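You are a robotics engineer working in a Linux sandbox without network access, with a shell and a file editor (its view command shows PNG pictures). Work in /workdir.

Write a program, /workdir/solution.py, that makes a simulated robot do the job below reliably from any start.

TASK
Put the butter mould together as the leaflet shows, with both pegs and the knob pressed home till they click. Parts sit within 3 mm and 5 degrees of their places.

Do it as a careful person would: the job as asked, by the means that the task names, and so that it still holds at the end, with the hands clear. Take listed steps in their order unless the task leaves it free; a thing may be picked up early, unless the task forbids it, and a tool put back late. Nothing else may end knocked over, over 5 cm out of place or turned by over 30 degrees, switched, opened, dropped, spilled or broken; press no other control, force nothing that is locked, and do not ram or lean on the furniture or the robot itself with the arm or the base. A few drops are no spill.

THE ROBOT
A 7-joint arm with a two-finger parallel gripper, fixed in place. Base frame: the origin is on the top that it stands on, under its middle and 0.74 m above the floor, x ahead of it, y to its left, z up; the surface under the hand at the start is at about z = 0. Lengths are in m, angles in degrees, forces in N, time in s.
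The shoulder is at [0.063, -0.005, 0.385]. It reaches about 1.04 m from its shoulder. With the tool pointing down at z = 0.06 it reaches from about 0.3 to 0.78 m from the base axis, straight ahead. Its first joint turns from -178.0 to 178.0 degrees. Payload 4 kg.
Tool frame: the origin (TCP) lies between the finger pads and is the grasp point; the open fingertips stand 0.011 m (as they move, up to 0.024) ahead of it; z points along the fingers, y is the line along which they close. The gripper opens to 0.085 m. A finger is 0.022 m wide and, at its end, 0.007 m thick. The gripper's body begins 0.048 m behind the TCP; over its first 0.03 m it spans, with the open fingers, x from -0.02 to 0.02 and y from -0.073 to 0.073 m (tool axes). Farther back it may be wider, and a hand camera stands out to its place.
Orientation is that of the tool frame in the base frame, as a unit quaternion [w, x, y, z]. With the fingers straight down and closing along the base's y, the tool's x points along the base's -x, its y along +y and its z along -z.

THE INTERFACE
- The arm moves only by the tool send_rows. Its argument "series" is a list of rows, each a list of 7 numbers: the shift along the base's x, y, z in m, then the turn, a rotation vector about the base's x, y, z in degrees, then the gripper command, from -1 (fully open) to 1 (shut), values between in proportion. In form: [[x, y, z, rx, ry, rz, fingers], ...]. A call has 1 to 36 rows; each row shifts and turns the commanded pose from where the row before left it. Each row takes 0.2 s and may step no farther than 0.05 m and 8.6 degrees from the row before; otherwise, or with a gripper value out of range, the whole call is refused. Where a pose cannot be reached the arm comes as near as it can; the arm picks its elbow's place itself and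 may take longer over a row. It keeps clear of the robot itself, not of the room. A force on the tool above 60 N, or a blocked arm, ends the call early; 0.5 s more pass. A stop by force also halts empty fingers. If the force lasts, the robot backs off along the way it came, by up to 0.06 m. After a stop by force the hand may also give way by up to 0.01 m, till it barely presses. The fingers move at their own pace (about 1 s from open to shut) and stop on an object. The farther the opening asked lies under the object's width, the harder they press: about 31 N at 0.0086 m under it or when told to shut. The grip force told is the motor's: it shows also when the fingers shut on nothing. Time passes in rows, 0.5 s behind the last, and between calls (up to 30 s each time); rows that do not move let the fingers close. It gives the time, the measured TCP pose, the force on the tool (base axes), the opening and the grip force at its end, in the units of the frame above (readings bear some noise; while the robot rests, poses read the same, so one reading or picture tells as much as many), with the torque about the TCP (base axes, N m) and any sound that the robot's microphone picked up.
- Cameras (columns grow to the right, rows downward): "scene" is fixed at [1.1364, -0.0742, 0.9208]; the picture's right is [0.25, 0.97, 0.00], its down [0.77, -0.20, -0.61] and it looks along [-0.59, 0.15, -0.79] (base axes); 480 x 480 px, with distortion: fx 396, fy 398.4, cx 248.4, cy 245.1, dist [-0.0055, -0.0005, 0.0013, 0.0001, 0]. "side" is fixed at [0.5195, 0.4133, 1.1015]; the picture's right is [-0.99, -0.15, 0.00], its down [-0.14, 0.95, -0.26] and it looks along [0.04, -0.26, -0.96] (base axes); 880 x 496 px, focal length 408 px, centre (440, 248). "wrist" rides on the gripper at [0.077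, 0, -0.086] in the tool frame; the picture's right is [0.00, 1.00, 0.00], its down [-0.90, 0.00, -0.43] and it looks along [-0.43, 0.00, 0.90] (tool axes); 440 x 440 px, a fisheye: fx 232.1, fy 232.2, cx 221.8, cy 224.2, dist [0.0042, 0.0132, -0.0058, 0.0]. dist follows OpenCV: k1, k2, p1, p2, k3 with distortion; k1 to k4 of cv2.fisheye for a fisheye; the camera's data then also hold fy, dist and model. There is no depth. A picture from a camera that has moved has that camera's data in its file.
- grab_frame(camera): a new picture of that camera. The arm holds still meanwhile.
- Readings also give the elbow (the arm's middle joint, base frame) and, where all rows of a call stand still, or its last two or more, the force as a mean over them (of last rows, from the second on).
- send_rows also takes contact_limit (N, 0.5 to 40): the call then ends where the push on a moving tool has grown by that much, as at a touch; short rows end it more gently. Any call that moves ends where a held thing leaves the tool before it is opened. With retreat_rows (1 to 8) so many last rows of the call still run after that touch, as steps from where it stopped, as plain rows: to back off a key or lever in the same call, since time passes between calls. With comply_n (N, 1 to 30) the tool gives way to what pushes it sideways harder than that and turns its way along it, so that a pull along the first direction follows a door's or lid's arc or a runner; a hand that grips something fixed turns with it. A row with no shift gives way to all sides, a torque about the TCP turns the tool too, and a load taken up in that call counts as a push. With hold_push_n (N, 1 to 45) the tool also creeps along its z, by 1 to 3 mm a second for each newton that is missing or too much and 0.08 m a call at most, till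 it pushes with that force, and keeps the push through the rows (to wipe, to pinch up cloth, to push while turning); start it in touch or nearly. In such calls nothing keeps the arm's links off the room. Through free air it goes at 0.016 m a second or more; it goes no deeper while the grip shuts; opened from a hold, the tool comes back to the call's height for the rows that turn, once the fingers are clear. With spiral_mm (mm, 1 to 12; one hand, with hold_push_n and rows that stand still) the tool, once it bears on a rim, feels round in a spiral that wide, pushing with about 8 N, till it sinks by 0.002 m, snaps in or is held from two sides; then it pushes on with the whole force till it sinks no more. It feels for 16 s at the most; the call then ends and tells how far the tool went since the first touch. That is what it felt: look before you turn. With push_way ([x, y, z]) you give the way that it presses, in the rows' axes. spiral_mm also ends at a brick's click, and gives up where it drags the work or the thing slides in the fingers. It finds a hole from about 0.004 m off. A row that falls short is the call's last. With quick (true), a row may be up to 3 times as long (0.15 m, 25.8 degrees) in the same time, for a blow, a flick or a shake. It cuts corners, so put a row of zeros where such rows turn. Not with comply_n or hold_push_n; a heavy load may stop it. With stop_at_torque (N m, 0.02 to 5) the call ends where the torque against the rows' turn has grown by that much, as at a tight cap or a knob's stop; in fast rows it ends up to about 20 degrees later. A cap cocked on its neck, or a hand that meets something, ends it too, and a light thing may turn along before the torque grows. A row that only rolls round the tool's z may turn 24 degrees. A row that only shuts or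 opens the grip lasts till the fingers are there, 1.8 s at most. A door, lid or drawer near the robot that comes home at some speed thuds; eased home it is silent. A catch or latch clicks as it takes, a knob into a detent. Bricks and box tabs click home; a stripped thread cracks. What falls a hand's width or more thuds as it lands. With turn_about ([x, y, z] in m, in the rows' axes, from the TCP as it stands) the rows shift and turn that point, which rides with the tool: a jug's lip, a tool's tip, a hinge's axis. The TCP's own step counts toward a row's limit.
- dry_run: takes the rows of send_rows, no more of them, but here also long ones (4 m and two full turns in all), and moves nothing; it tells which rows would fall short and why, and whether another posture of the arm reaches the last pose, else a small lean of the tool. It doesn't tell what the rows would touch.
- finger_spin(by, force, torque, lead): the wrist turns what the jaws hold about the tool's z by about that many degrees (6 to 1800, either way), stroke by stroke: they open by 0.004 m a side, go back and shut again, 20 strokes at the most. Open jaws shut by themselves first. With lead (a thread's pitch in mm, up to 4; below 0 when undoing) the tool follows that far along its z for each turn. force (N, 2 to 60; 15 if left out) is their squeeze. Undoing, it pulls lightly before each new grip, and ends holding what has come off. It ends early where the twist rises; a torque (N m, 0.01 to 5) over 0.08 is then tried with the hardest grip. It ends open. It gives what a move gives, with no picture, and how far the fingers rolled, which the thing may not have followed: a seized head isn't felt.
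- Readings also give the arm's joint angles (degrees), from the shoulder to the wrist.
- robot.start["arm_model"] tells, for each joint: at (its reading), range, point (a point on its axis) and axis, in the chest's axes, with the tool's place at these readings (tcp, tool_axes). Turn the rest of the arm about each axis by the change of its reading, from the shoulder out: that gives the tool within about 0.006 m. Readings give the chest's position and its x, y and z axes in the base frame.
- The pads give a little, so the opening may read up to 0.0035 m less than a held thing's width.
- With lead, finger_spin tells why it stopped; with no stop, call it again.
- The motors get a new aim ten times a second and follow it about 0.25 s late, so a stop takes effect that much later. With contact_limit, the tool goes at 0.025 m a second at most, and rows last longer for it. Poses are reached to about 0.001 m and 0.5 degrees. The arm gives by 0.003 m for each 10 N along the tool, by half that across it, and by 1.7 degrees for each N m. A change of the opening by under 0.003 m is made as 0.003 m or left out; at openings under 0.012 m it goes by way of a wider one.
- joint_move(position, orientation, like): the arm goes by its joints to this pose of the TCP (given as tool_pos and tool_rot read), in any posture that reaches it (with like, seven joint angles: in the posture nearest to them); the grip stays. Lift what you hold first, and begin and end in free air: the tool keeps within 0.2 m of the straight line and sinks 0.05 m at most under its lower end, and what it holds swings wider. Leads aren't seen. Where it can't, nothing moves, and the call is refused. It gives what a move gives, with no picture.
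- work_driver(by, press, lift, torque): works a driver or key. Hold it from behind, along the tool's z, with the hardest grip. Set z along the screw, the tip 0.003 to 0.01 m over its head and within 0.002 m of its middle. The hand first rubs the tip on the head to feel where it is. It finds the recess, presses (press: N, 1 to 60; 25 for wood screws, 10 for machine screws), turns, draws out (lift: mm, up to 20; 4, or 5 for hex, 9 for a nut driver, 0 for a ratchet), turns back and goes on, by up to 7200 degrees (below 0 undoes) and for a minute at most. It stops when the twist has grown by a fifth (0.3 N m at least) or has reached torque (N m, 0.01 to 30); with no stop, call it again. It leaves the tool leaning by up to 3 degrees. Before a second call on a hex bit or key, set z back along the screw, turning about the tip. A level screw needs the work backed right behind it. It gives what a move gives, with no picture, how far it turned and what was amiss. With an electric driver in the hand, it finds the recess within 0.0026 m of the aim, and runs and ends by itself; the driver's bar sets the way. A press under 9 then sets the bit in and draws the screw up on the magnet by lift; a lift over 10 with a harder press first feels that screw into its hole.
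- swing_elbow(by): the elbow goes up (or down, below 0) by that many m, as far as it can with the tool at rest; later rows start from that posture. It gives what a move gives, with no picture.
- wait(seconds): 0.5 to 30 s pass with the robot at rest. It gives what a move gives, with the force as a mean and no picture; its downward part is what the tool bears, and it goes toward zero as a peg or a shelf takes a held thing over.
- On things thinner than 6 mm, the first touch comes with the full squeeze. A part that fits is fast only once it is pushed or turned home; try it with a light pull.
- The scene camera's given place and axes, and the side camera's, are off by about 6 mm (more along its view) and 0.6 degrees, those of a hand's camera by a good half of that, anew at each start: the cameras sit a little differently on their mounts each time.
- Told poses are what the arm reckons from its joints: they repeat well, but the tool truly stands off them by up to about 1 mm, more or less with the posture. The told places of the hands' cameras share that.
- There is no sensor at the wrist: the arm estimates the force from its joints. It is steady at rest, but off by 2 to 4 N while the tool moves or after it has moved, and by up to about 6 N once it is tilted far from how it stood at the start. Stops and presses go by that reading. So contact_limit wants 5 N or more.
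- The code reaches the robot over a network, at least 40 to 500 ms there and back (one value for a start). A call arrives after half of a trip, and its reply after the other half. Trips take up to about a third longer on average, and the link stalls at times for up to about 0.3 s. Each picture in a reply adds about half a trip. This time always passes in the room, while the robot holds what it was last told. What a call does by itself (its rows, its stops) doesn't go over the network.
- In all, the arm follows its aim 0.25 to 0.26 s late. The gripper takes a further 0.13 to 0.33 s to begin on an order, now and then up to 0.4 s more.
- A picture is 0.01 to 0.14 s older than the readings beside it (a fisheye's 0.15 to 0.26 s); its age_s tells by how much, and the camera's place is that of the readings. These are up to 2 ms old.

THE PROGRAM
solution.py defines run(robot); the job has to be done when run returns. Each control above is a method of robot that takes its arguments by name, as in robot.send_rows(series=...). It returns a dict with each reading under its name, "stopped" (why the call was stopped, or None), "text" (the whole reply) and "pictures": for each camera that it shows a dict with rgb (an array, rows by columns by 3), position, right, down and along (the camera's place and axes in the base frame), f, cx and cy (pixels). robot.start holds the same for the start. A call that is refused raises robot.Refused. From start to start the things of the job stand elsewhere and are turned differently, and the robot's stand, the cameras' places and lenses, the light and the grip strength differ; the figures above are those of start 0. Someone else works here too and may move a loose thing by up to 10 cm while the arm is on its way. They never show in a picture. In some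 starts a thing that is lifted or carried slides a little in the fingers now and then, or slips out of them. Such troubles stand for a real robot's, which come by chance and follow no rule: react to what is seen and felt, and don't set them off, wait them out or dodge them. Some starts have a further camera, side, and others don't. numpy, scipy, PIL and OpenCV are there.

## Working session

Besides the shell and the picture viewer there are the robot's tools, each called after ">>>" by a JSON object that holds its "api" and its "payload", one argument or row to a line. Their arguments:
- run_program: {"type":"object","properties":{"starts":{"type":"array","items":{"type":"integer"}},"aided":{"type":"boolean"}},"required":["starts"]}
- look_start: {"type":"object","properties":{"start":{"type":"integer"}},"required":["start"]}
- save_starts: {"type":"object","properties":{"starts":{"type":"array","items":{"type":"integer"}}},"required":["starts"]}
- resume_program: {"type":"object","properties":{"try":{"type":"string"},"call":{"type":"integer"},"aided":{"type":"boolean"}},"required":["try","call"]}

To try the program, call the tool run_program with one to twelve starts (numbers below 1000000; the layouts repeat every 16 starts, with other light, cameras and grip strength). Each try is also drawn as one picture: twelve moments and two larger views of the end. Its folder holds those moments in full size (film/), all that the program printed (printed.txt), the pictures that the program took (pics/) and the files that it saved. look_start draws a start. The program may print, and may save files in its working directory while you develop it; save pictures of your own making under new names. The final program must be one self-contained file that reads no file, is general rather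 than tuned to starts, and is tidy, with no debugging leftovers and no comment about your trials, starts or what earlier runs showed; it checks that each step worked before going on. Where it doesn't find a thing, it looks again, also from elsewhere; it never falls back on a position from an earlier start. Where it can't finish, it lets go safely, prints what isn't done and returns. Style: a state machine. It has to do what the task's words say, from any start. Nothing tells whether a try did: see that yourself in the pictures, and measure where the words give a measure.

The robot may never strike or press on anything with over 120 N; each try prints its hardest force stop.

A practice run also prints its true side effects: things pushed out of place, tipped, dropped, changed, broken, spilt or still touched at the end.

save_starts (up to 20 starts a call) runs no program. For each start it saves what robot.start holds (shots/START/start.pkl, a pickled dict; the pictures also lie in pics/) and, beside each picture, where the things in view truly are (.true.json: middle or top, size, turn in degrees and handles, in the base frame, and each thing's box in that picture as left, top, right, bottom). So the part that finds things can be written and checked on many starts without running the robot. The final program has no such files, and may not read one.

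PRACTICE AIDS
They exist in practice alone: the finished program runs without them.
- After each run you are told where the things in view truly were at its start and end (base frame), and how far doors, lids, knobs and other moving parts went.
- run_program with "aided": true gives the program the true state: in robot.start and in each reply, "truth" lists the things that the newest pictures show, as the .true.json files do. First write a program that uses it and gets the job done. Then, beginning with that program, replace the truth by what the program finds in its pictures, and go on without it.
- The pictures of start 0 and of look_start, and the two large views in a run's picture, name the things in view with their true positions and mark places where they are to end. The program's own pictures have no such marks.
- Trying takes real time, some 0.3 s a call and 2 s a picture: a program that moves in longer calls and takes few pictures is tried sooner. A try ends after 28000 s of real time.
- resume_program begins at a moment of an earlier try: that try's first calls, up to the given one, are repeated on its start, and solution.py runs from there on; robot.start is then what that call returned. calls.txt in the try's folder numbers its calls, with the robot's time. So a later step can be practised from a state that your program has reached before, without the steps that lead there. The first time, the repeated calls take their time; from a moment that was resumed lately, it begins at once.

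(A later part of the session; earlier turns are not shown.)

```bash
cd /workdir && wc -l src/*.py dev_tail.py && cat src/10_geom.py src/20_parts.py
```

```text
  261 src/10_geom.py
  169 src/20_parts.py
  349 src/30_vision.py
  208 src/35_world.py
  137 src/40_arm.py
  205 src/45_plan.py
  445 src/50_job.py
  117 dev_tail.py
 1891 total
import collections
import copy
import functools
import itertools

import cv2
import numpy as np
from scipy import linalg, ndimage
from scipy.spatial import ConvexHull, cKDTree
from scipy.spatial.transform import Rotation

MM = 1e-3
X, Y, Z = np.eye(3)


# ---------------------------------------------------------------- poses (4 x 4 matrices)

def pose(R=None, p=(0, 0, 0)):
    T = np.eye(4)
    if R is not None:
        T[:3, :3] = R
    T[:3, 3] = p
    return T


def turn(axis, degrees):
    return cv2.Rodrigues(np.radians(degrees) * np.asarray(axis, float))[0]


def spin(axis, degrees):
    return pose(turn(axis, degrees))


def shift(x=0.0, y=0.0, z=0.0):
    return pose(None, (x, y, z))


def moved(T, by):
    return pose(T[:3, :3], T[:3, 3] + by)


def inv(T):
    return pose(T[:3, :3].T, -T[:3, :3].T @ T[:3, 3])


def apply(T, P):
    return np.asarray(P, float) @ T[:3, :3].T + T[:3, 3]


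def unit(v):
    v = np.asarray(v, float)
    return v / np.maximum(np.linalg.norm(v, axis=-1, keepdims=True), 1e-12)


def rotvec(R):
    return Rotation.from_matrix(R).as_rotvec()


def step_pose(d):
    return pose(Rotation.from_rotvec(d[3:]).as_matrix(), d[:3])


def pose_step(T):
    return np.r_[T[:3, 3], rotvec(T[:3, :3])]


def between(A, B, share):
    """The pose that lies this share of the way from A to B."""
    R = Rotation.from_rotvec(share * rotvec(B[:3, :3] @ A[:3, :3].T)).as_matrix()
    return pose(R @ A[:3, :3], A[:3, 3] + share * (B[:3, 3] - A[:3, 3]))


def apart(A, B):
    """The distance and the angle between two poses."""
    return np.linalg.norm(A[:3, 3] - B[:3, 3]), np.degrees(np.linalg.norm(rotvec(A[:3, :3] @ B[:3, :3].T)))


def frame_at(p):
    return pose(None, p)


def heading(v):
    return float(np.degrees(np.arctan2(v[1], v[0])))


def angle(a, b):
    return float(np.degrees(np.arccos(np.clip(unit(a) @ unit(b), -1, 1))))


def wrap(degrees, period=360.0):
    return (degrees + period / 2) % period - period / 2


def aligning(a, b):
    """The least rotation that takes direction a to direction b."""
    axis = np.cross(a, b)
    if np.linalg.norm(axis) < 1e-9:
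        axis = np.cross(a, X if abs(a[0]) < 0.9 else Y)
    return turn(unit(axis), angle(a, b))


# ---------------------------------------------------------------- shapes (given in mm, kept in m)

def thinned(points, gap):
    """The points, less those that lie within `gap` of an earlier one that is kept."""
    keep, tree = np.ones(len(points), bool), cKDTree(points)
    for i in range(len(points)):
        if keep[i]:
            keep[tree.query_ball_point(points[i], gap)] = False
            keep[i] = True
    return points[keep]


class Piece:
    """A convex solid."""

    def __init__(self, corners):
        self.corners = np.asarray(corners, float) * MM
        self.planes = np.unique(ConvexHull(self.corners).equations.round(7), axis=0)
        self.centre = (self.corners.min(0) + self.corners.max(0)) / 2
        self.radius = np.linalg.norm(self.corners - self.centre, axis=1).max()

    def distance(self, P):
        return (P @ self.planes[:, :3].T + self.planes[:, 3]).max(-1)

    def outline(self):
        return self.corners if self.radius < 0.05 else self.skin(self.radius / 4)

    def skin(self, spacing):
        """Points about `spacing` apart all over the solid, its corners among them."""
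        points = [self.corners]
        for a, b, c in self.corners[ConvexHull(self.corners).simplices]:
            n = int(max(np.linalg.norm([b - a, c - a, c - b], axis=1)) / spacing * 1.5) + 1
            i, j = np.triu_indices(n + 1)
            points.append(a + np.outer(i, b - a) / n + np.outer(n - j, c - a) / n)
        points = np.concatenate(points)
        rank = (np.abs(points @ self.planes[:, :3].T + self.planes[:, 3]) < 1e-6).sum(1)
        return thinned(points[np.argsort(-rank, kind="stable")], 0.75 * spacing)

    def hides(self, P, eye, slack):
        """Which of the points the solid hides from the eye."""
        hidden = np.zeros(len(P), bool)
        ray = eye - P
        t = np.clip(((self.centre - P) * ray).sum(1) / (ray * ray).sum(1), 0, 1)
        near = np.linalg.norm(P + t[:, None] * ray - self.centre, axis=1) < self.radius + abs(slack)
        if near.any():
            out = P[near] @ self.planes[:, :3].T + self.planes[:, 3] + slack
            rate = ray[near] @ self.planes[:, :3].T
            at = -out / np.where(np.abs(rate) < 1e-12, 1e-12, rate)
            enter = np.where(rate <= -1e-12, at, 0).max(1, initial=0)
            leave = np.where(rate > -1e-12, at, 1).min(1, initial=1)
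            hidden[near] = enter < leave
        return hidden


def ring(r, z, n, at=(0, 0)):
    a = np.arange(n) * 2 * np.pi / n
    return np.c_[at[0] + r * np.cos(a), at[1] + r * np.sin(a), np.full(n, float(z))]


class Shape:
    """A union of convex pieces, with the edges by which a camera can follow it."""

    def __init__(self, spacing=2.5):
        self.spacing = spacing
        self.pieces, self.smooth = [], []
        self.points, self.tangents = np.zeros((0, 3)), np.zeros((0, 3))

    def line(self, a, b):
        a, b = np.array(a, float), np.array(b, float)
        length = np.linalg.norm(b - a)
        if length > 3.5:
            t = np.linspace(1.7, length - 1.7, max(1, round((length - 3.4) / self.spacing) + 1)) / length
            self.points = np.r_[self.points, (a + t[:, None] * (b - a)) * MM]
            self.tangents = np.r_[self.tangents, np.tile(unit(b - a), (len(t), 1))]
        return self

    def loop(self, corners):
        for a, b in zip(corners, np.roll(corners, -1, axis=0)):
            self.line(a, b)
        return self

    def rectangle(self, x0, x1, y0, y1, z):
        return self.loop([(x0, y0, z), (x1, y0, z), (x1, y1, z), (x0, y1, z)])

    def circle(self, r, z, at=(0, 0)):
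        n = max(20, round(2 * np.pi * r / self.spacing))
        self.points = np.r_[self.points, ring(r, z, n, at) * MM]
        self.tangents = np.r_[self.tangents, np.cross(Z, ring(1, 0, n))]
        return self

    def solid(self, x0, x1, y0, y1, z0, z1):
        self.pieces.append(Piece(list(itertools.product((x0, x1), (y0, y1), (z0, z1)))))
        return self

    def box(self, x0, x1, y0, y1, z0, z1, foot=True):
        self.solid(x0, x1, y0, y1, z0, z1).rectangle(x0, x1, y0, y1, z1)
        if foot:
            self.rectangle(x0, x1, y0, y1, z0)
        for x, y in itertools.product((x0, x1), (y0, y1)):
            self.line((x, y, z0), (x, y, z1))
        return self

    def lathe(self, profile):
        """A convex turned piece round z; the profile lists (radius, height)."""
        self.pieces.append(Piece(np.concatenate([ring(r, z, 16) for r, z in profile])))
        self.smooth.append(np.concatenate([ring(r, z, 48) for r, z in profile]) * MM)
        return self

    def tube(self, inner, profile):
        """A turned piece with a bore, made of sectors."""
        rings = np.array([ring(r, z, 16) for r, z in profile + [(inner, profile[0][1]), (inner, profile[-1][1])]])
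        self.pieces += [Piece(np.r_[rings[:, k - 1], rings[:, k]]) for k in range(16)]
        self.smooth.append(np.concatenate([ring(r, z, 48) for r, z in profile]) * MM)
        return self.circle(inner, profile[0][1]).circle(inner, profile[-1][1])

    def add(self, other, T):
        for piece in other.pieces:
            self.pieces.append(Piece(apply(T, piece.corners) / MM))
        self.smooth += [apply(T, cloud) for cloud in other.smooth]
        self.points = np.r_[self.points, apply(T, other.points)]
        self.tangents = np.r_[self.tangents, other.tangents @ T[:3, :3].T]
        return self

    def hides(self, P, eye, slack):
        hidden = np.zeros(len(P), bool)
        for piece in self.pieces:
            hidden |= piece.hides(P, eye, slack)
        return hidden

    def distance(self, P):
        return np.min([piece.distance(P) for piece in self.pieces], axis=0)

    def skin(self, spacing):
        spacing = max(spacing, max(piece.radius for piece in self.pieces) / 16)
        points = np.concatenate([piece.skin(spacing) for piece in self.pieces])
        return points[self.distance(points) > -0.1 * MM]

    def flesh(self, low, high):
        """Points spread evenly through the inside."""
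        points = np.random.default_rng(0).uniform(low, high, (3000, 3))
        return points[self.distance(points) < 0][:300]

    def contour(self, eye):
        """Points and tangents of the edges and outlines that the eye sees (shape's own frame)."""
        P, T = [self.points], [self.tangents]
        for cloud in self.smooth:
            view = aligning(unit(cloud.mean(0) - eye), Z)
            q = (cloud - eye) @ view.T
            flat = q[:, :2] / q[:, 2:] * np.linalg.norm(cloud.mean(0) - eye)
            order = ConvexHull(flat).vertices
            order = np.r_[order, order[0]]
            run = np.r_[0, np.cumsum(np.linalg.norm(np.diff(flat[order], axis=0), axis=1))]
            s = np.arange(0, run[-1], 0.6 * self.spacing * MM)
            along = lambda u: np.stack([np.interp(u % run[-1], run, c) for c in cloud[order].T], 1)
            P.append(along(s))
            T.append(unit(along(s + 0.5 * MM) - along(s - 0.5 * MM)))
        P, T = np.concatenate(P), np.concatenate(T)
        seen = ~self.hides(P, eye, 0.15 * MM)
        return P[seen], T[seen]
# ---------------------------------------------------------------- the things of the job

class Kind:
    """What is known of a sort of thing: shape, colour, how it can lie and where the jaws can take it.

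    `rests` are the directions of its own frame that may point up, the usual ones first. `holds` are
    (closing axis, width, point between the pads, awkwardness). `flips` are the axes of half turns
    about its middle that leave it as it was; a `round` thing is the same at any turn about its z.
    `dyed` is the body that shows the colour, where that is not the whole shape.
    """

    def __init__(self, name, shape, colour, rests=(Z,), holds=(), flips=(), round=False, dyed=None):
        self.name, self.shape, self.colour, self.holds, self.round = name, shape, colour, holds, round
        self.dyed = (dyed or shape).pieces
        self.corners = np.concatenate([piece.corners for piece in shape.pieces])
        self.middle = (self.corners.min(0) + self.corners.max(0)) / 2
        self.half = self.corners.max(0) - self.middle
        self.radius = np.linalg.norm(self.corners - self.middle, axis=1).max()
        self.skin = shape.skin(5 * MM if self.radius > 0.03 else 3 * MM)
        self.flesh = shape.flesh(self.corners.min(0), self.corners.max(0))
        self.flips = [np.eye(4)] + [shift(*self.middle) @ spin(axis, 180) @ shift(*-self.middle) for axis in flips]
        turns = range(0, 360, 15) if round else [0]
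        self.symmetries = np.array([flip @ spin(Z, degrees) for flip in self.flips for degrees in turns])
        self.rests = []
        for up in rests:
            T = pose(aligning(unit(up), Z))
            self.rests.append(moved(T, -np.r_[apply(T, self.middle)[:2], apply(T, self.corners)[:, 2].min()]))


class Thing:
    """One thing in the room; T is its pose, or None while it is not found."""

    def __init__(self, kind, T=None):
        self.kind, self.T = kind, T

    @property
    def middle(self):
        return apply(self.T, self.kind.middle)

    def distance(self, P):
        return self.kind.shape.distance(apply(inv(self.T), P))


def base_shape():
    shape = Shape().box(-119.7, 119.7, -74.9, 74.9, 0, 19, foot=False).box(-109.75, 109.75, -54.8, 54.8, 19, 32)
    shape.rectangle(-30.6, 30.6, -14.3, 14.3, 32)
    for k in (-1, 1):
        shape.rectangle(-75.3, 75.3, k * 25.6, k * 38.3, 32)
        shape.box(k * 96 - 10.8, k * 96 + 10.8, -10.8, 10.8, 32, 90).circle(3.9, 90, (k * 96, 0))
    return shape


def wall_shape(length, height, notch, root, notches_up):
    inner, outer = notch
    level = (lambda z: z) if notches_up else (lambda z: height - z)
    half = [(length, 0), (length, height), (outer, height), (outer, root), (inner, root), (inner, height)]
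    outline = [(x, level(z)) for x, z in half] + [(-x, level(z)) for x, z in half[::-1]]
    shape = Shape()
    for y in (-5.9, 5.9):
        shape.loop([(x, y, z) for x, z in outline])
    for x, z in outline:
        shape.line((x, -5.9, z), (x, 5.9, z))
    shape.solid(-length, length, -5.9, 5.9, level(0), level(root)).solid(-inner, inner, -5.9, 5.9, 0, height)
    return shape.solid(outer, length, -5.9, 5.9, 0, height).solid(-length, -outer, -5.9, 5.9, 0, height)


def board_shape():
    shape = Shape().box(-120, 120, -120, 120, 0, 8, foot=False).add(PEG_HOLDER, np.eye(4))
    return shape.solid(-65, -55, 54, 118, 8, 16).solid(55, 65, 54, 118, 8, 16)


def rack_shape():
    shape = Shape().box(-90, 90, -110, 110, 0, 8, foot=False)
    for slot, side in itertools.product((-81, -27, 27, 81), (-9.5, 9.5)):
        shape.solid(-21, 21, slot + side - 2, slot + side + 2, 8, 18)
    return shape


def leaflet_shape():
    shape = Shape(10).loop([(-210, -96, 0), (210, -96, 0), (210, 39, 265), (-210, 39, 265)])
    shape.pieces.append(Piece([(x, y, z) for x in (-210, 210) for y, z in ((-96, 0), (39, 265), (96, 0))]))
    return shape


PEG_HOLDER = Shape().box(-110, -20, -100, -70, 8, 26, foot=False).circle(4.5, 26, (-90, -85)).circle(4.5, 26, (-40, -85))
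PLINTH = Shape().solid(-110, 110, -55, 55, 19, 32)
BASE = Kind("base", base_shape(), "wood", flips=[Z], dyed=PLINTH)
RACK = Kind("slotted board", rack_shape(), "slate", flips=[Z], dyed=Shape().solid(-90, 90, -110, 110, 0, 8))
BOARD = Kind("butter board", board_shape(), "slate", dyed=Shape().solid(-120, 120, -120, 120, 0, 8))
STAND = Kind("robot's stand", Shape().solid(-100, 121, -140, 209, 60, 98).solid(-100, 140, -90, 90, 0, 60)
             .solid(-85, -15, 115, 185, 0, 900), "slate")
LEAFLET = Kind("leaflet", leaflet_shape(), "white")
BLOCK = Kind("carved block", Shape().box(-49.4, 49.4, -25.4, 25.4, 8, 20).solid(-30, 30, -14, 14, 0, 8), "carved",
             rests=[Z, -Z, Y, X], flips=[Z],
             holds=[(Y, 51, (0, 0, 14), 0), (Y, 51, (25, 0, 14), 1), (Y, 51, (-25, 0, 14), 1)])
LONG_SIDE = Kind("long side", wall_shape(74.6, 64, (49.4, 62.6), 34.5, True), "beech", rests=[Z, Y, -Z, X], flips=[Z],
                 holds=[(Y, 12, (0, 0, 50), 0), (Y, 12, (0, 0, 14), 1), (Y, 12, (35, 0, 45), 2), (Y, 12, (-35, 0, 45), 2),
                        (Z, 64, (0, 0, 32), 1), (Z, 64, (35, 0, 32), 1), (Z, 64, (-35, 0, 32), 1)])
SHORT_END = Kind("short end", wall_shape(51.5, 58, (25.3, 38.8), 28, False), "beech", rests=[Z, Y, -Z, X], flips=[Z],
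                 holds=[(Y, 12, (0, 0, 46), 0), (Y, 12, (0, 0, 14), 1), (Y, 12, (14, 0, 44), 2), (Y, 12, (-14, 0, 44), 2),
                        (Z, 58, (0, 0, 29), 1), (Z, 58, (14, 0, 29), 1), (Z, 58, (-14, 0, 29), 1)])
PLUNGER = Kind("plunger", Shape().box(-49.4, 49.4, -25.4, 25.4, 0, 10).lathe([(8, 10), (8, 75), (7, 76)])
               .lathe([(5, 76), (5, 86), (4, 87)]), "beech", rests=[Z, (0, 1, -0.27), (1, 0, -0.58)], flips=[Z],
               holds=[(X, 16, (0, 0, 62), 0), (Y, 16, (0, 0, 62), 0), (Y, 51, (30, 0, 5), 4), (Y, 51, (-30, 0, 5), 4)])
YOKE = Kind("yoke", Shape().box(-109.8, 109.8, -24.9, 24.9, 0, 12).circle(8.1, 12).circle(8.1, 0)
            .circle(4, 12, (96, 0)).circle(4, 12, (-96, 0)).circle(4, 0, (96, 0)).circle(4, 0, (-96, 0)), "beech",
            rests=[Z, Y], flips=[X, Y, Z],
            holds=[(Y, 50, (0, 0, 6), 0), (Y, 50, (25, 0, 6), 2), (Y, 50, (-25, 0, 6), 2), (Z, 12, (22, 0, 6), 2)])
PEG = Kind("peg", Shape(1.5).lathe([(2.6, 0), (4, 2.5), (4, 27.8)]).lathe([(9, 27.8), (9, 40.2), (6, 44.4)]).circle(6, 44.4),
           "walnut", rests=[X, Z, -Z], round=True,
           holds=[(Y, 18, (0, 0, 34), 0), (Y, 8, (0, 0, 14), 3), (Z, 45, (0, 0, 22.2), 2)])
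COLLAR = Kind("collar", Shape(2).tube(8.5, [(15.2, 0), (15.9, 0.7), (15.9, 11.3), (15.2, 12)]), "brass",
              rests=[Z, (0.42, 0, 1), X], flips=[X], round=True, dyed=Shape().lathe([(15.9, 0), (15.9, 12)]),
              holds=[(Y, 32, (0, 0, 6), 0), (Z, 12, (0, 0, 6), 2)])
KNOB = Kind("knob", Shape(2).lathe([(12.8, 0), (12.8, 12)]).lathe([(10.7, 1), (17.7, 14.3), (17.7, 23.6), (9.5, 28.6), (1, 29)]),
            "walnut", rests=[Z, X, -Z, (1, 0, 0.34)], round=True, holds=[(Y, 35.4, (0, 0, 18), 0), (Z, 29, (0, 0, 14.5), 3)])


class Step:
    """A step of the leaflet: a part, its place on the base (mm, degrees) and how far it slides down to it (mm).

    It may be let go any of `early` mm short of its place. A part that `clicks` is then pressed home.
    """

    def __init__(self, kind, place, depth, yaw=0, early=(0,), clicks=False):
        self.kind, self.depth, self.early, self.clicks = kind, depth * MM, np.array(early) * MM, clicks
        self.T = frame_at(np.array(place) * MM) @ spin(Z, yaw)


STEPS = [Step(BLOCK, (0, 0, 26), 6),
         Step(LONG_SIDE, (0, -32, 26), 18), Step(LONG_SIDE, (0, 32, 26), 18),
         Step(SHORT_END, (-56, 0, 32), 58, yaw=90), Step(SHORT_END, (56, 0, 32), 58, yaw=90),
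         Step(PLUNGER, (0, 0, 46), 44),
         Step(YOKE, (0, 0, 90), 43, early=(0, 5)),
         Step(PEG, (-96, 0, 74.2), 27.8, early=(0, 4, 8, 11, 14), clicks=True),
         Step(PEG, (96, 0, 74.2), 27.8, early=(0, 4, 8, 11, 14), clicks=True),
         Step(COLLAR, (0, 0, 102), 31),
         Step(KNOB, (0, 0, 122), 11, clicks=True)]


# ---------------------------------------------------------------- the hand

SPAN = 0.0853


def fingertip(opening):
    """How far the fingertips stand ahead of the TCP."""
    return np.sqrt(0.0575 ** 2 - (0.037 - (SPAN - opening) / 2) ** 2) - 0.033


@functools.lru_cache(maxsize=None)
def hand(opening_mm):
    """The gripper in the tool frame: its shape, points all over it, its camera and wrist, and each point's berth."""
    u, t = opening_mm / 2, fingertip(opening_mm * MM) / MM
    outlines = [(11, [(u, t), (u + 7, t), (u + 7, t - 38), (u, t - 38)]),
                (14, [(u + 6, t - 12), (u + 13, t - 14), (u + 31, t - 45), (u + 31, t - 57), (u + 2, t - 51)]),
                (20, [(u + 1, t - 40), (u + 14, t - 40), (6, -80), (20, -84)]),
                (14, [(u + 17, t - 51), (u + 32, t - 51), (u / 4 + 60, -u / 2 - 72), (30, -92), (24, -75)])]
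    shape = Shape()
    for half, outline in outlines:
        for side in (-1, 1):
            shape.pieces.append(Piece([(x, side * y, z) for x in (-half, half) for y, z in outline]))
    shape.pieces.append(Piece([(x * a, y * b, z) for a, b, z in ((22, 40, -60), (38, 43, -95), (40, 43, -150))
                               for x in (-1, 1) for y in (-1, 1)]))
    sight = copy.deepcopy(shape)
    shape.lathe([(50, -330), (50, -150)]).solid(30, 115, -24, 24, -130, -72).solid(30, 88, -48, 48, -185, -135)
    skin = [piece.skin(spacing * MM) for piece, spacing in zip(shape.pieces, [3.5] * 2 + [7] * 2 + [14] * 5 + [22] * 3)]
    berth = np.repeat([0] * 2 + [1] * 2 + [3] * 4 + [6] + [10] * 3, [len(points) for points in skin]) * MM
    return sight, np.concatenate(skin), berth
```

```bash
cd /workdir && cat src/30_vision.py
```

```text
# ---------------------------------------------------------------- pictures

def soft(x, width):
    return 1 / (1 + np.exp(np.clip(-x / width, -30, 30)))


def axes_of(picture):
    return Rotation.from_matrix(np.c_[picture["right"], picture["down"], picture["along"]]).as_matrix()


class Camera:
    """The hand's camera: its told place in the tool frame, how it sits off that, and the table's colour in it."""

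    def __init__(self, picture, tool):
        self.nominal = inv(tool) @ pose(axes_of(picture), picture["position"])
        self.mount = np.eye(4)
        self.margin = 12
        self.table = None

    def learn_colour(self, views):
        rgb = np.concatenate([view.image[30:230:3, 80:360:3].reshape(-1, 3) for view in views])
        chroma = np.log((rgb[:, [0, 2]] + 6) / (rgb[:, [1]] + 6))
        counts, *edges = np.histogram2d(*chroma.T, bins=60, range=[(-0.9, -0.15), (-0.6, 0.3)], weights=rgb[:, 1])
        peak = np.unravel_index(ndimage.gaussian_filter(counts, 2).argmax(), counts.shape)
        near = np.linalg.norm(chroma - [edge[k] for edge, k in zip(edges, peak)], axis=1) < 0.1
        self.table = np.median(rgb[near], axis=0)


class View:
    """One picture of the hand's fisheye camera."""

    def __init__(self, picture, camera, tcp, opening):
        self.camera, self.tool = camera, pose(axes_of(picture) @ camera.nominal[:3, :3].T, tcp)
        self.focal = np.array([picture["f"], picture.get("fy", picture["f"])], float)
        self.centre = np.array([picture["cx"], picture["cy"]], float)
        self.dist = np.asarray(picture["dist"], float)
        self.image = cv2.GaussianBlur(np.asarray(picture["rgb"], np.float32), (0, 0), 0.6)
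        fingers = self.silhouette(hand(round(opening / MM))[0].pieces, self.tool, camera.margin)
        rows, columns = np.indices(fingers.shape)
        self.clear = np.pad(~fingers[4:-4, 4:-4], 4)
        self.clear &= np.hypot(columns - self.centre[0], rows - self.centre[1]) < 0.53 * fingers.shape[1]

    @property
    def T(self):
        return self.tool @ self.camera.nominal @ self.camera.mount

    @property
    def eye(self):
        return self.T[:3, 3]

    @property
    def down(self):
        """How far down lies from the fingers' way, in degrees about the line along which they close."""
        return heading((-self.tool[2, 2], -self.tool[2, 0]))

    def from_hand(self):
        """The same view with the tool frame in place of the base frame."""
        view = copy.copy(self)
        view.tool = np.eye(4)
        return view

    def project(self, P):
        x, y, z = np.moveaxis(apply(inv(self.T), P), -1, 0)
        r = np.maximum(np.hypot(x, y), 1e-12)
        a = np.minimum(np.arctan2(r, z), 1.6)
        d, a2 = self.dist, a * a
        s = a * (1 + a2 * (d[0] + a2 * (d[1] + a2 * (d[2] + a2 * d[3])))) / r
        return np.stack([x * s, y * s], -1) * self.focal + self.centre

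    def sees(self, q):
        column, row = np.moveaxis(np.clip(np.rint(q), 0, np.array(self.clear.shape[::-1]) - 1).astype(int), -1, 0)
        return self.clear[row, column]

    def silhouette(self, pieces, T, grown=0):
        mask = np.zeros(self.image.shape[:2], np.uint8)
        for piece in pieces:
            q = np.rint(self.project(apply(T, piece.outline)) * 8).astype(np.int32)
            cv2.fillConvexPoly(mask, cv2.convexHull(q), 1, shift=3)
        return grow(mask, grown)

    def uncarved(self):
        """The same view without thin bright lines, such as those of a carving."""
        view = copy.copy(self)
        view.image = cv2.morphologyEx(self.image, cv2.MORPH_OPEN, cv2.getStructuringElement(cv2.MORPH_ELLIPSE, (9, 9)))
        return view

    def grain(self):
        """The direction of the edge at each pixel, as a vector of twice its angle that is short where there is none."""
        level = np.sqrt(self.image + 10)
        across, down = cv2.Sobel(level, -1, 1, 0) / 8, cv2.Sobel(level, -1, 0, 1) / 8
        doubled = np.dstack([(across ** 2 - down ** 2).sum(2), (2 * across * down).sum(2)])
        return doubled / ((across ** 2 + down ** 2).sum(2)[..., None] + 0.2 ** 2)

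    def colours(self):
        """How well each pixel suits each material."""
        level = np.log((cv2.GaussianBlur(self.image, (0, 0), 0.6) + 6) / (self.camera.table + 6)).astype(np.float32)
        red, blue = level[..., 0] - level[..., 1], level[..., 2] - level[..., 1]
        glare = soft(self.image[..., 0] - min(238, 1.72 * self.camera.table[0]), 4)
        table = soft(0.15 - red, 0.025) * soft(blue + 0.15, 0.03) * (1 - glare)
        warm = soft(red - blue - 0.42 + 0.07 * glare + 0.1 * soft(-0.2 - level[..., 1], 0.05), 0.03)
        dark = soft(blue + 0.45 * red - 0.13, 0.03) * (1 - glare)
        yellow = soft(-blue - 0.62 * red, 0.03)
        grey = (1 - table) * (1 - warm)
        cream = glare * (0.5 + 0.5 * soft(0.03 - blue, 0.02))
        return dict(table=table, wood=warm, beech=np.maximum(warm * (1 - 0.5 * dark), cream),
                    carved=np.maximum(warm * (0.6 + 0.4 * dark), cream), walnut=warm * (0.1 + 0.9 * dark),
                    brass=np.maximum(warm * (0.3 * (1 - dark) + 0.7 * yellow), 0.9 * glare),
                    white=grey * np.maximum(soft(level[..., 0] - 0.45, 0.05), glare) + 0.4 * warm,
                    slate=grey * (1 - 0.3 * glare) + 0.6 * warm)


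def grow(mask, by):
    disc = cv2.getStructuringElement(cv2.MORPH_ELLIPSE, (2 * by + 1, 2 * by + 1))
    return cv2.dilate(mask.astype(np.uint8), disc) > 0


def sample(image, q):
    q = np.asarray(q, np.float32)
    flat = q.reshape(-1, 2)
    rows = np.resize(flat, (-(-max(len(flat), 1) // 1024), 1024, 2))
    out = cv2.remap(image, rows, None, cv2.INTER_LINEAR, borderMode=cv2.BORDER_REPLICATE)
    return out.reshape((-1,) + image.shape[2:])[:len(flat)].reshape(q.shape[:-1] + image.shape[2:])


# ---------------------------------------------------------------- fitting shapes to edges

def visible_contour(view, shape, T, others):
    """The shape's contour at pose T, less what is hidden and what runs too close together to tell apart."""
    local, tangent = shape.contour(apply(inv(T), view.eye))
    P = apply(T, local)
    q = view.project(P)
    keep = view.sees(q)
    for other in others:
        back = inv(other.T)
        keep[keep] = ~other.kind.shape.hides(apply(back, P[keep]), apply(back, view.eye), 0.3 * MM)
    local, P, q, tangent = local[keep], P[keep], q[keep], tangent[keep]
    along = view.project(P + tangent @ T[:3, :3].T * 0.2 * MM) - q
    keep = np.linalg.norm(along, axis=1) > 0.3 * view.focal[0] * 0.2 * MM / np.linalg.norm(P - view.eye, axis=1)
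    normal = unit(along)[:, ::-1] * (1, -1)
    if len(q) > 1:
        i, j = cKDTree(q).query_pairs(5.0, output_type="ndarray").T
        gap = np.abs(((q[j] - q[i]) * normal[i]).sum(1))
        crowded = (np.abs((normal[i] * normal[j]).sum(1)) > 0.95) & (gap > 0.9) & (gap < 2.8)
        top = np.where(P[i, 2] > P[j, 2] + 3 * MM, i, np.where(P[j, 2] > P[i, 2] + 3 * MM, j, -1))
        keep[i[crowded & (top != i)]] = keep[j[crowded & (top != j)]] = False
    return local[keep], normal[keep]


def find_edges(view, q, normal, reach):
    """For each point, the offset (px) along its normal of the likeliest edge, and that edge's strength."""
    s = np.arange(-reach - 1.5, reach + 1.51, 0.5)
    side = normal[:, ::-1] * (1, -1)
    line = q[:, None] + s[None, :, None] * normal[:, None]
    colour = sum(sample(view.image, line + k * side[:, None]) for k in (-1.4, 0, 1.4)) / 3
    level = (colour[:, 2:] + colour[:, :-2]).mean(2) / 2
    slope = np.linalg.norm(colour[:, 2:] - colour[:, :-2], axis=2) / np.sqrt(level + 25) * 11
    s = s[1:-1]
    peak = (slope[:, 1:-1] >= slope[:, :-2]) & (slope[:, 1:-1] > slope[:, 2:])
    merit = np.where(peak, np.sqrt(slope[:, 1:-1]) * np.exp(-0.5 * (s[1:-1] / (0.8 * reach)) ** 2), 0)
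    k = merit.argmax(1) + 1
    rows = np.arange(len(q))
    a, b, c = slope[rows, k - 1], slope[rows, k], slope[rows, k + 1]
    offset = s[k] + 0.25 * np.clip((a - c) / np.minimum(a - 2 * b + c, -1e-6), -1, 1)
    return offset, np.where(merit.max(1) > 0, b, 0)


def edge_terms(view, contour, T, reach):
    """Per contour point: its place, how its picture moves along the normal with it, the edge's offset, a weight."""
    P, normal = apply(T, contour[0]), contour[1]
    q = view.project(P)
    offset, strength = find_edges(view, q, normal, reach)
    grad = np.stack([((view.project(P + 1e-5 * e) - q) * normal).sum(1) / 1e-5 for e in np.eye(3)], 1)
    return P, grad, offset, np.clip((strength - 4) / 12, 0, 1) / (1 + (offset / (0.3 * reach)) ** 2) ** 2


def jacobian(frame, P, grad):
    R = frame[:3, :3]
    return np.c_[grad @ R, np.cross(P - frame[:3, 3], grad) @ R]


def spread(*mm_and_degrees):
    return np.r_[np.array(mm_and_degrees[:3]) * MM, np.radians(mm_and_degrees[3:])]


def fit(shape, T, views, others, frame, sigma, reaches):
    """Moves the shape from T till its contour lies on the edges; `sigma` is how far it may be off in `frame`.

    Gives the pose, and the share of the contour that has found an edge, the worst direction counting half.
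    """
    start, d = inv(frame) @ T, np.zeros(6)
    views = [view.uncarved() for view in views] if shape is BLOCK.shape else views
    for k, reach in enumerate(reaches):
        if k % 3 == 0:
            contours = [(view, visible_contour(view, shape, T, others)) for view in views]
        terms = [edge_terms(view, contour, T, reach) for view, contour in contours if len(contour[0])]
        if sum(len(term[0]) for term in terms) < 8:
            return T, 0.0
        P, grad, offset, weight = map(np.concatenate, zip(*terms))
        J = jacobian(moved(frame, frame[:3, :3] @ d[:3]), P, grad)
        d = d + np.linalg.solve(J.T @ (J * weight[:, None]) + np.diag(sigma ** -2.0),
                                J.T @ (weight * offset) - d / sigma ** 2)
        T = frame @ step_pose(d) @ start
    J = jacobian(frame_at(P.mean(0)), P, grad)[:, :2]
    every = J.T @ J + np.eye(2)
    weakest = linalg.eigvalsh(J.T @ (J * weight[:, None]), every)[0]
    return T, float(weight.mean() + weakest) / 2


class Likeness:
    """How a held part looks from the hand. It keeps to the same pixels for as long as it doesn't slide."""

    def __init__(self, view, kind, seat):
        self.down, view = view.down, view.from_hand()
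        inside = view.silhouette(kind.shape.pieces, seat, 1) & view.clear
        strength = np.linalg.norm(view.grain, axis=2) * inside
        best = np.argsort(-strength, axis=None)[:min(inside.sum() // 2, 2400) + 1:2]
        self.pixels = np.c_[np.unravel_index(best, inside.shape)][:, ::-1]
        self.grain = view.grain.reshape(-1, 2)[best]
        self.points = apply(seat, kind.shape.contour(apply(inv(seat), view.eye))[0])
        self.nearest = cKDTree(view.project(self.points)).query(self.pixels)[1]

    def slide(self, view, pads):
        """The move (tool frame) by which the part has plainly slid between the pads, or None."""
        downward = np.linspace(self.down, view.down, 1 + int(abs(self.down - view.down) / 20 + 0.7))
        ways = [(way, 0.0) for way in downward] + [(view.down + off, 0.02) for off in (-90, -35, 35, 90, 180)]
        swings = (0, 3, -3, 6, -6, 10, -10, 15, -15, 21, -21, 28, -28)
        moves, odds = [], []
        for (way, toll), mm, degrees in itertools.product(ways, np.arange(0, 16, 0.5), swings):
            if toll * mm < 0.13:
                moves.append(frame_at(pads + mm * MM * turn(Y, way)[:, 2]) @ spin(Y, degrees) @ frame_at(-pads))
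                odds.append(0 if mm < 0.7 and not degrees else 0.07 + (0.003 + toll) * mm + 0.04 * abs(degrees) ** 0.4)
        view, moves = view.from_hand(), np.array(moves)
        flow = view.project(np.einsum("mij,pj->mpi", moves[:, :3, :3], self.points) + moves[:, None, :3, 3])
        flow -= view.project(self.points)
        grain = sample(view.grain * view.clear[..., None], self.pixels + flow[:, self.nearest])
        best = np.argmax((grain * self.grain).sum((1, 2)) * (1 - np.array(odds)))
        return moves[best] if odds[best] else None


def calibrate(camera, shape, T, views, height=0.1):
    """Fits the camera's seat on its mount together with the pose of a thing that stands within `height` mm of z = 0."""
    sigma = np.r_[spread(30, 30, height, 0.05, 0.05, 7), spread(2, 2, 2, 0.2, 0.2, 0.2)]
    level = pose(turn(Z, heading(T[:3, 0])), np.r_[T[:2, 3], 0])
    for reach in (10, 10, 8, 8, 6, 6, 4, 4, 3, 3, 2.5, 2.5):
        H = np.diag(sigma ** -2.0)
        g = -H @ np.r_[pose_step(inv(level) @ T), pose_step(camera.mount)]
        for view in views:
            contour = visible_contour(view, shape, T, [])
            if len(contour[0]):
                P, grad, offset, weight = edge_terms(view, contour, T, reach)
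                J = np.c_[jacobian(T, P, grad), -jacobian(view.T, P, grad)]
                H, g = H + J.T @ (J * weight[:, None]), g + J.T @ (weight * offset)
        d = np.linalg.solve(H, g)
        T, camera.mount = T @ step_pose(d[:6]), camera.mount @ step_pose(d[6:])
    camera.margin = 5
    return T


# ---------------------------------------------------------------- finding things

def unexplained(view, kind, others):
    """The view's map of the kind's colour, toned down where other things account for it."""
    colour = view.colours[kind.colour].copy()
    for other in others:
        if other.kind.holds or other.kind.colour == "wood" and not kind.round or other.kind.colour == kind.colour:
            mask = view.silhouette(other.kind.shape.pieces, other.T, 1)
            colour[mask] = np.minimum(colour[mask], 0.3 if kind.colour != "slate" else 0.5)
    return colour


def colour_match(kind, T, views, others):
    """How much more of the kind's colour lies inside its outline than just round it."""
    inside, outside = [np.zeros(0)], [np.full(5, 0.5)]
    for view in views:
        if view.sees(view.project(apply(T, kind.middle))):
            body = view.silhouette(kind.dyed, T)
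            colour = unexplained(view, kind, others)
            inside.append(colour[~grow(~body, 1) & view.clear])
            outside.append(colour[grow(body, 4) & ~grow(body, 1) & view.clear])
    inside, outside = np.concatenate(inside), np.concatenate(outside)
    return float(inside.mean() - outside.mean()) if len(inside) > 10 else 0.0


@functools.lru_cache(maxsize=None)
def probes(kind, rest):
    """Points in a resting thing, most just under its top, and points in the air round it, with weights."""
    T, step = kind.rests[rest], max(2 * MM, kind.radius / 22)
    corners = apply(T, kind.corners)
    x, y = [np.arange(-n, n + 1) * step for n in np.ceil((np.abs(corners[:, :2]).max(0) + 10 * MM) / step + 1)]
    z = np.arange(corners[:, 2].max() - 2 * MM, 0, -max(2 * MM, step / 2))
    P = np.stack(np.meshgrid(x, y, z, indexing="ij"), -1).reshape(-1, len(z), 3)
    depth = np.min([piece.distance(apply(inv(T), P)) for piece in kind.dyed], axis=0)
    depth = np.maximum(depth, -0.5 * MM)
    top = (depth < depth.min(1, keepdims=True) + 0.2 * MM).argmax(1)
    P, depth = P[np.arange(len(P)), top], depth.min(1)
    inner, outer = P[depth < 0], P[(depth > 2 * MM) & (depth < 3 * MM + max(4 * MM, step))]
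    inner, outer = [Q[np.random.default_rng(0).permutation(len(Q))[:100]] for Q in (inner, outer)]
    if kind.holds:
        inner = np.r_[inner, apply(T, kind.flesh[:len(inner) // 2])]
    return np.r_[inner, outer], np.r_[np.full(len(inner), 1 / len(inner)), np.full(len(outer), -1 / len(outer))]


class Chart:
    """The colours that a set of views agree on, over a patch of the table and the air above it."""

    def __init__(self, views, low, high, cell=3 * MM):
        self.views, self.cell, self.storeys = views, cell, {}
        self.grid = np.stack(np.meshgrid(*[np.arange(a, b, cell) for a, b in zip(low, high)], indexing="ij"), -1)

    def layer(self, images, storey):
        """The agreement of the images, one for each view, at the height of a storey."""
        if storey not in self.storeys:
            P = np.dstack([self.grid, np.full(self.grid.shape[:2], storey * 2 * self.cell)])
            pixels = [view.project(P).astype(np.float32) for view in self.views]
            weights = np.array([view.sees(q) * np.clip(unit(view.eye - P)[..., 2] - 0.5, 0, 1) ** 2
                                for view, q in zip(self.views, pixels)], np.float32)
            self.storeys[storey] = list(zip(pixels, weights / (weights.sum(0) + 1e-4)))
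        return sum(weight * cv2.remap(np.sqrt(image), q, None, cv2.INTER_LINEAR)
                   for image, (q, weight) in zip(images, self.storeys[storey])) ** 2

    def propose(self, kind, rest, level, images, allowed, count):
        """The poses at which the images best fill the kind's outline."""
        points, weight = probes(kind, rest)
        storeys, storey = np.unique(np.rint((points[:, 2] + level) / (2 * self.cell)).astype(int), return_inverse=True)
        volume = np.array([self.layer(images, k) for k in storeys])
        filled = ndimage.uniform_filter(volume[np.bincount(storey[weight > 0]).argmax()], 1 + 2 * int(kind.round) * 3)
        allowed = allowed & (filled > (0.1 if kind.round else 0.25))
        if kind.radius > 42 * self.cell:
            allowed[::2], allowed[:, ::2] = False, False
        cells = np.flatnonzero(allowed)
        upright = kind.round and abs(kind.rests[rest][2, 2]) > 0.99
        period = 180 if any(abs((kind.rests[rest] @ F @ inv(kind.rests[rest]))[0, 0] + 1) < 1e-3 and
                            (kind.rests[rest] @ F @ inv(kind.rests[rest]))[2, 2] > 0.99 for F in kind.flips) else 360
        yaws = [0] if upright else np.arange(0, period, np.clip(round(0.3 / kind.radius), 4, 15))
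        found = []
        for yaw in yaws:
            i, j = np.rint(points @ turn(Z, yaw)[:2].T / self.cell).astype(int).T
            score = volume.take(cells[:, None] + (storey * allowed.shape[0] + i) * allowed.shape[1] + j, mode="clip") @ weight
            best = np.argsort(-score)[:150]
            found += [(score[k], *self.grid.reshape(-1, 2)[cells[k]], yaw) for k in best if score[k] > 0.15]
        found, chosen = np.array(sorted(found, reverse=True)).reshape(-1, 4), []
        while len(found) and len(chosen) < count:
            score, x, y, yaw = found[0]
            chosen.append((score, shift(x, y, level) @ spin(Z, yaw) @ kind.rests[rest]))
            found = found[(np.hypot(found[:, 1] - x, found[:, 2] - y) > max(8 * MM, 0.3 * kind.radius))
                          | (np.abs(wrap(found[:, 3] - yaw, period)) > 35)]
        return chosen
```

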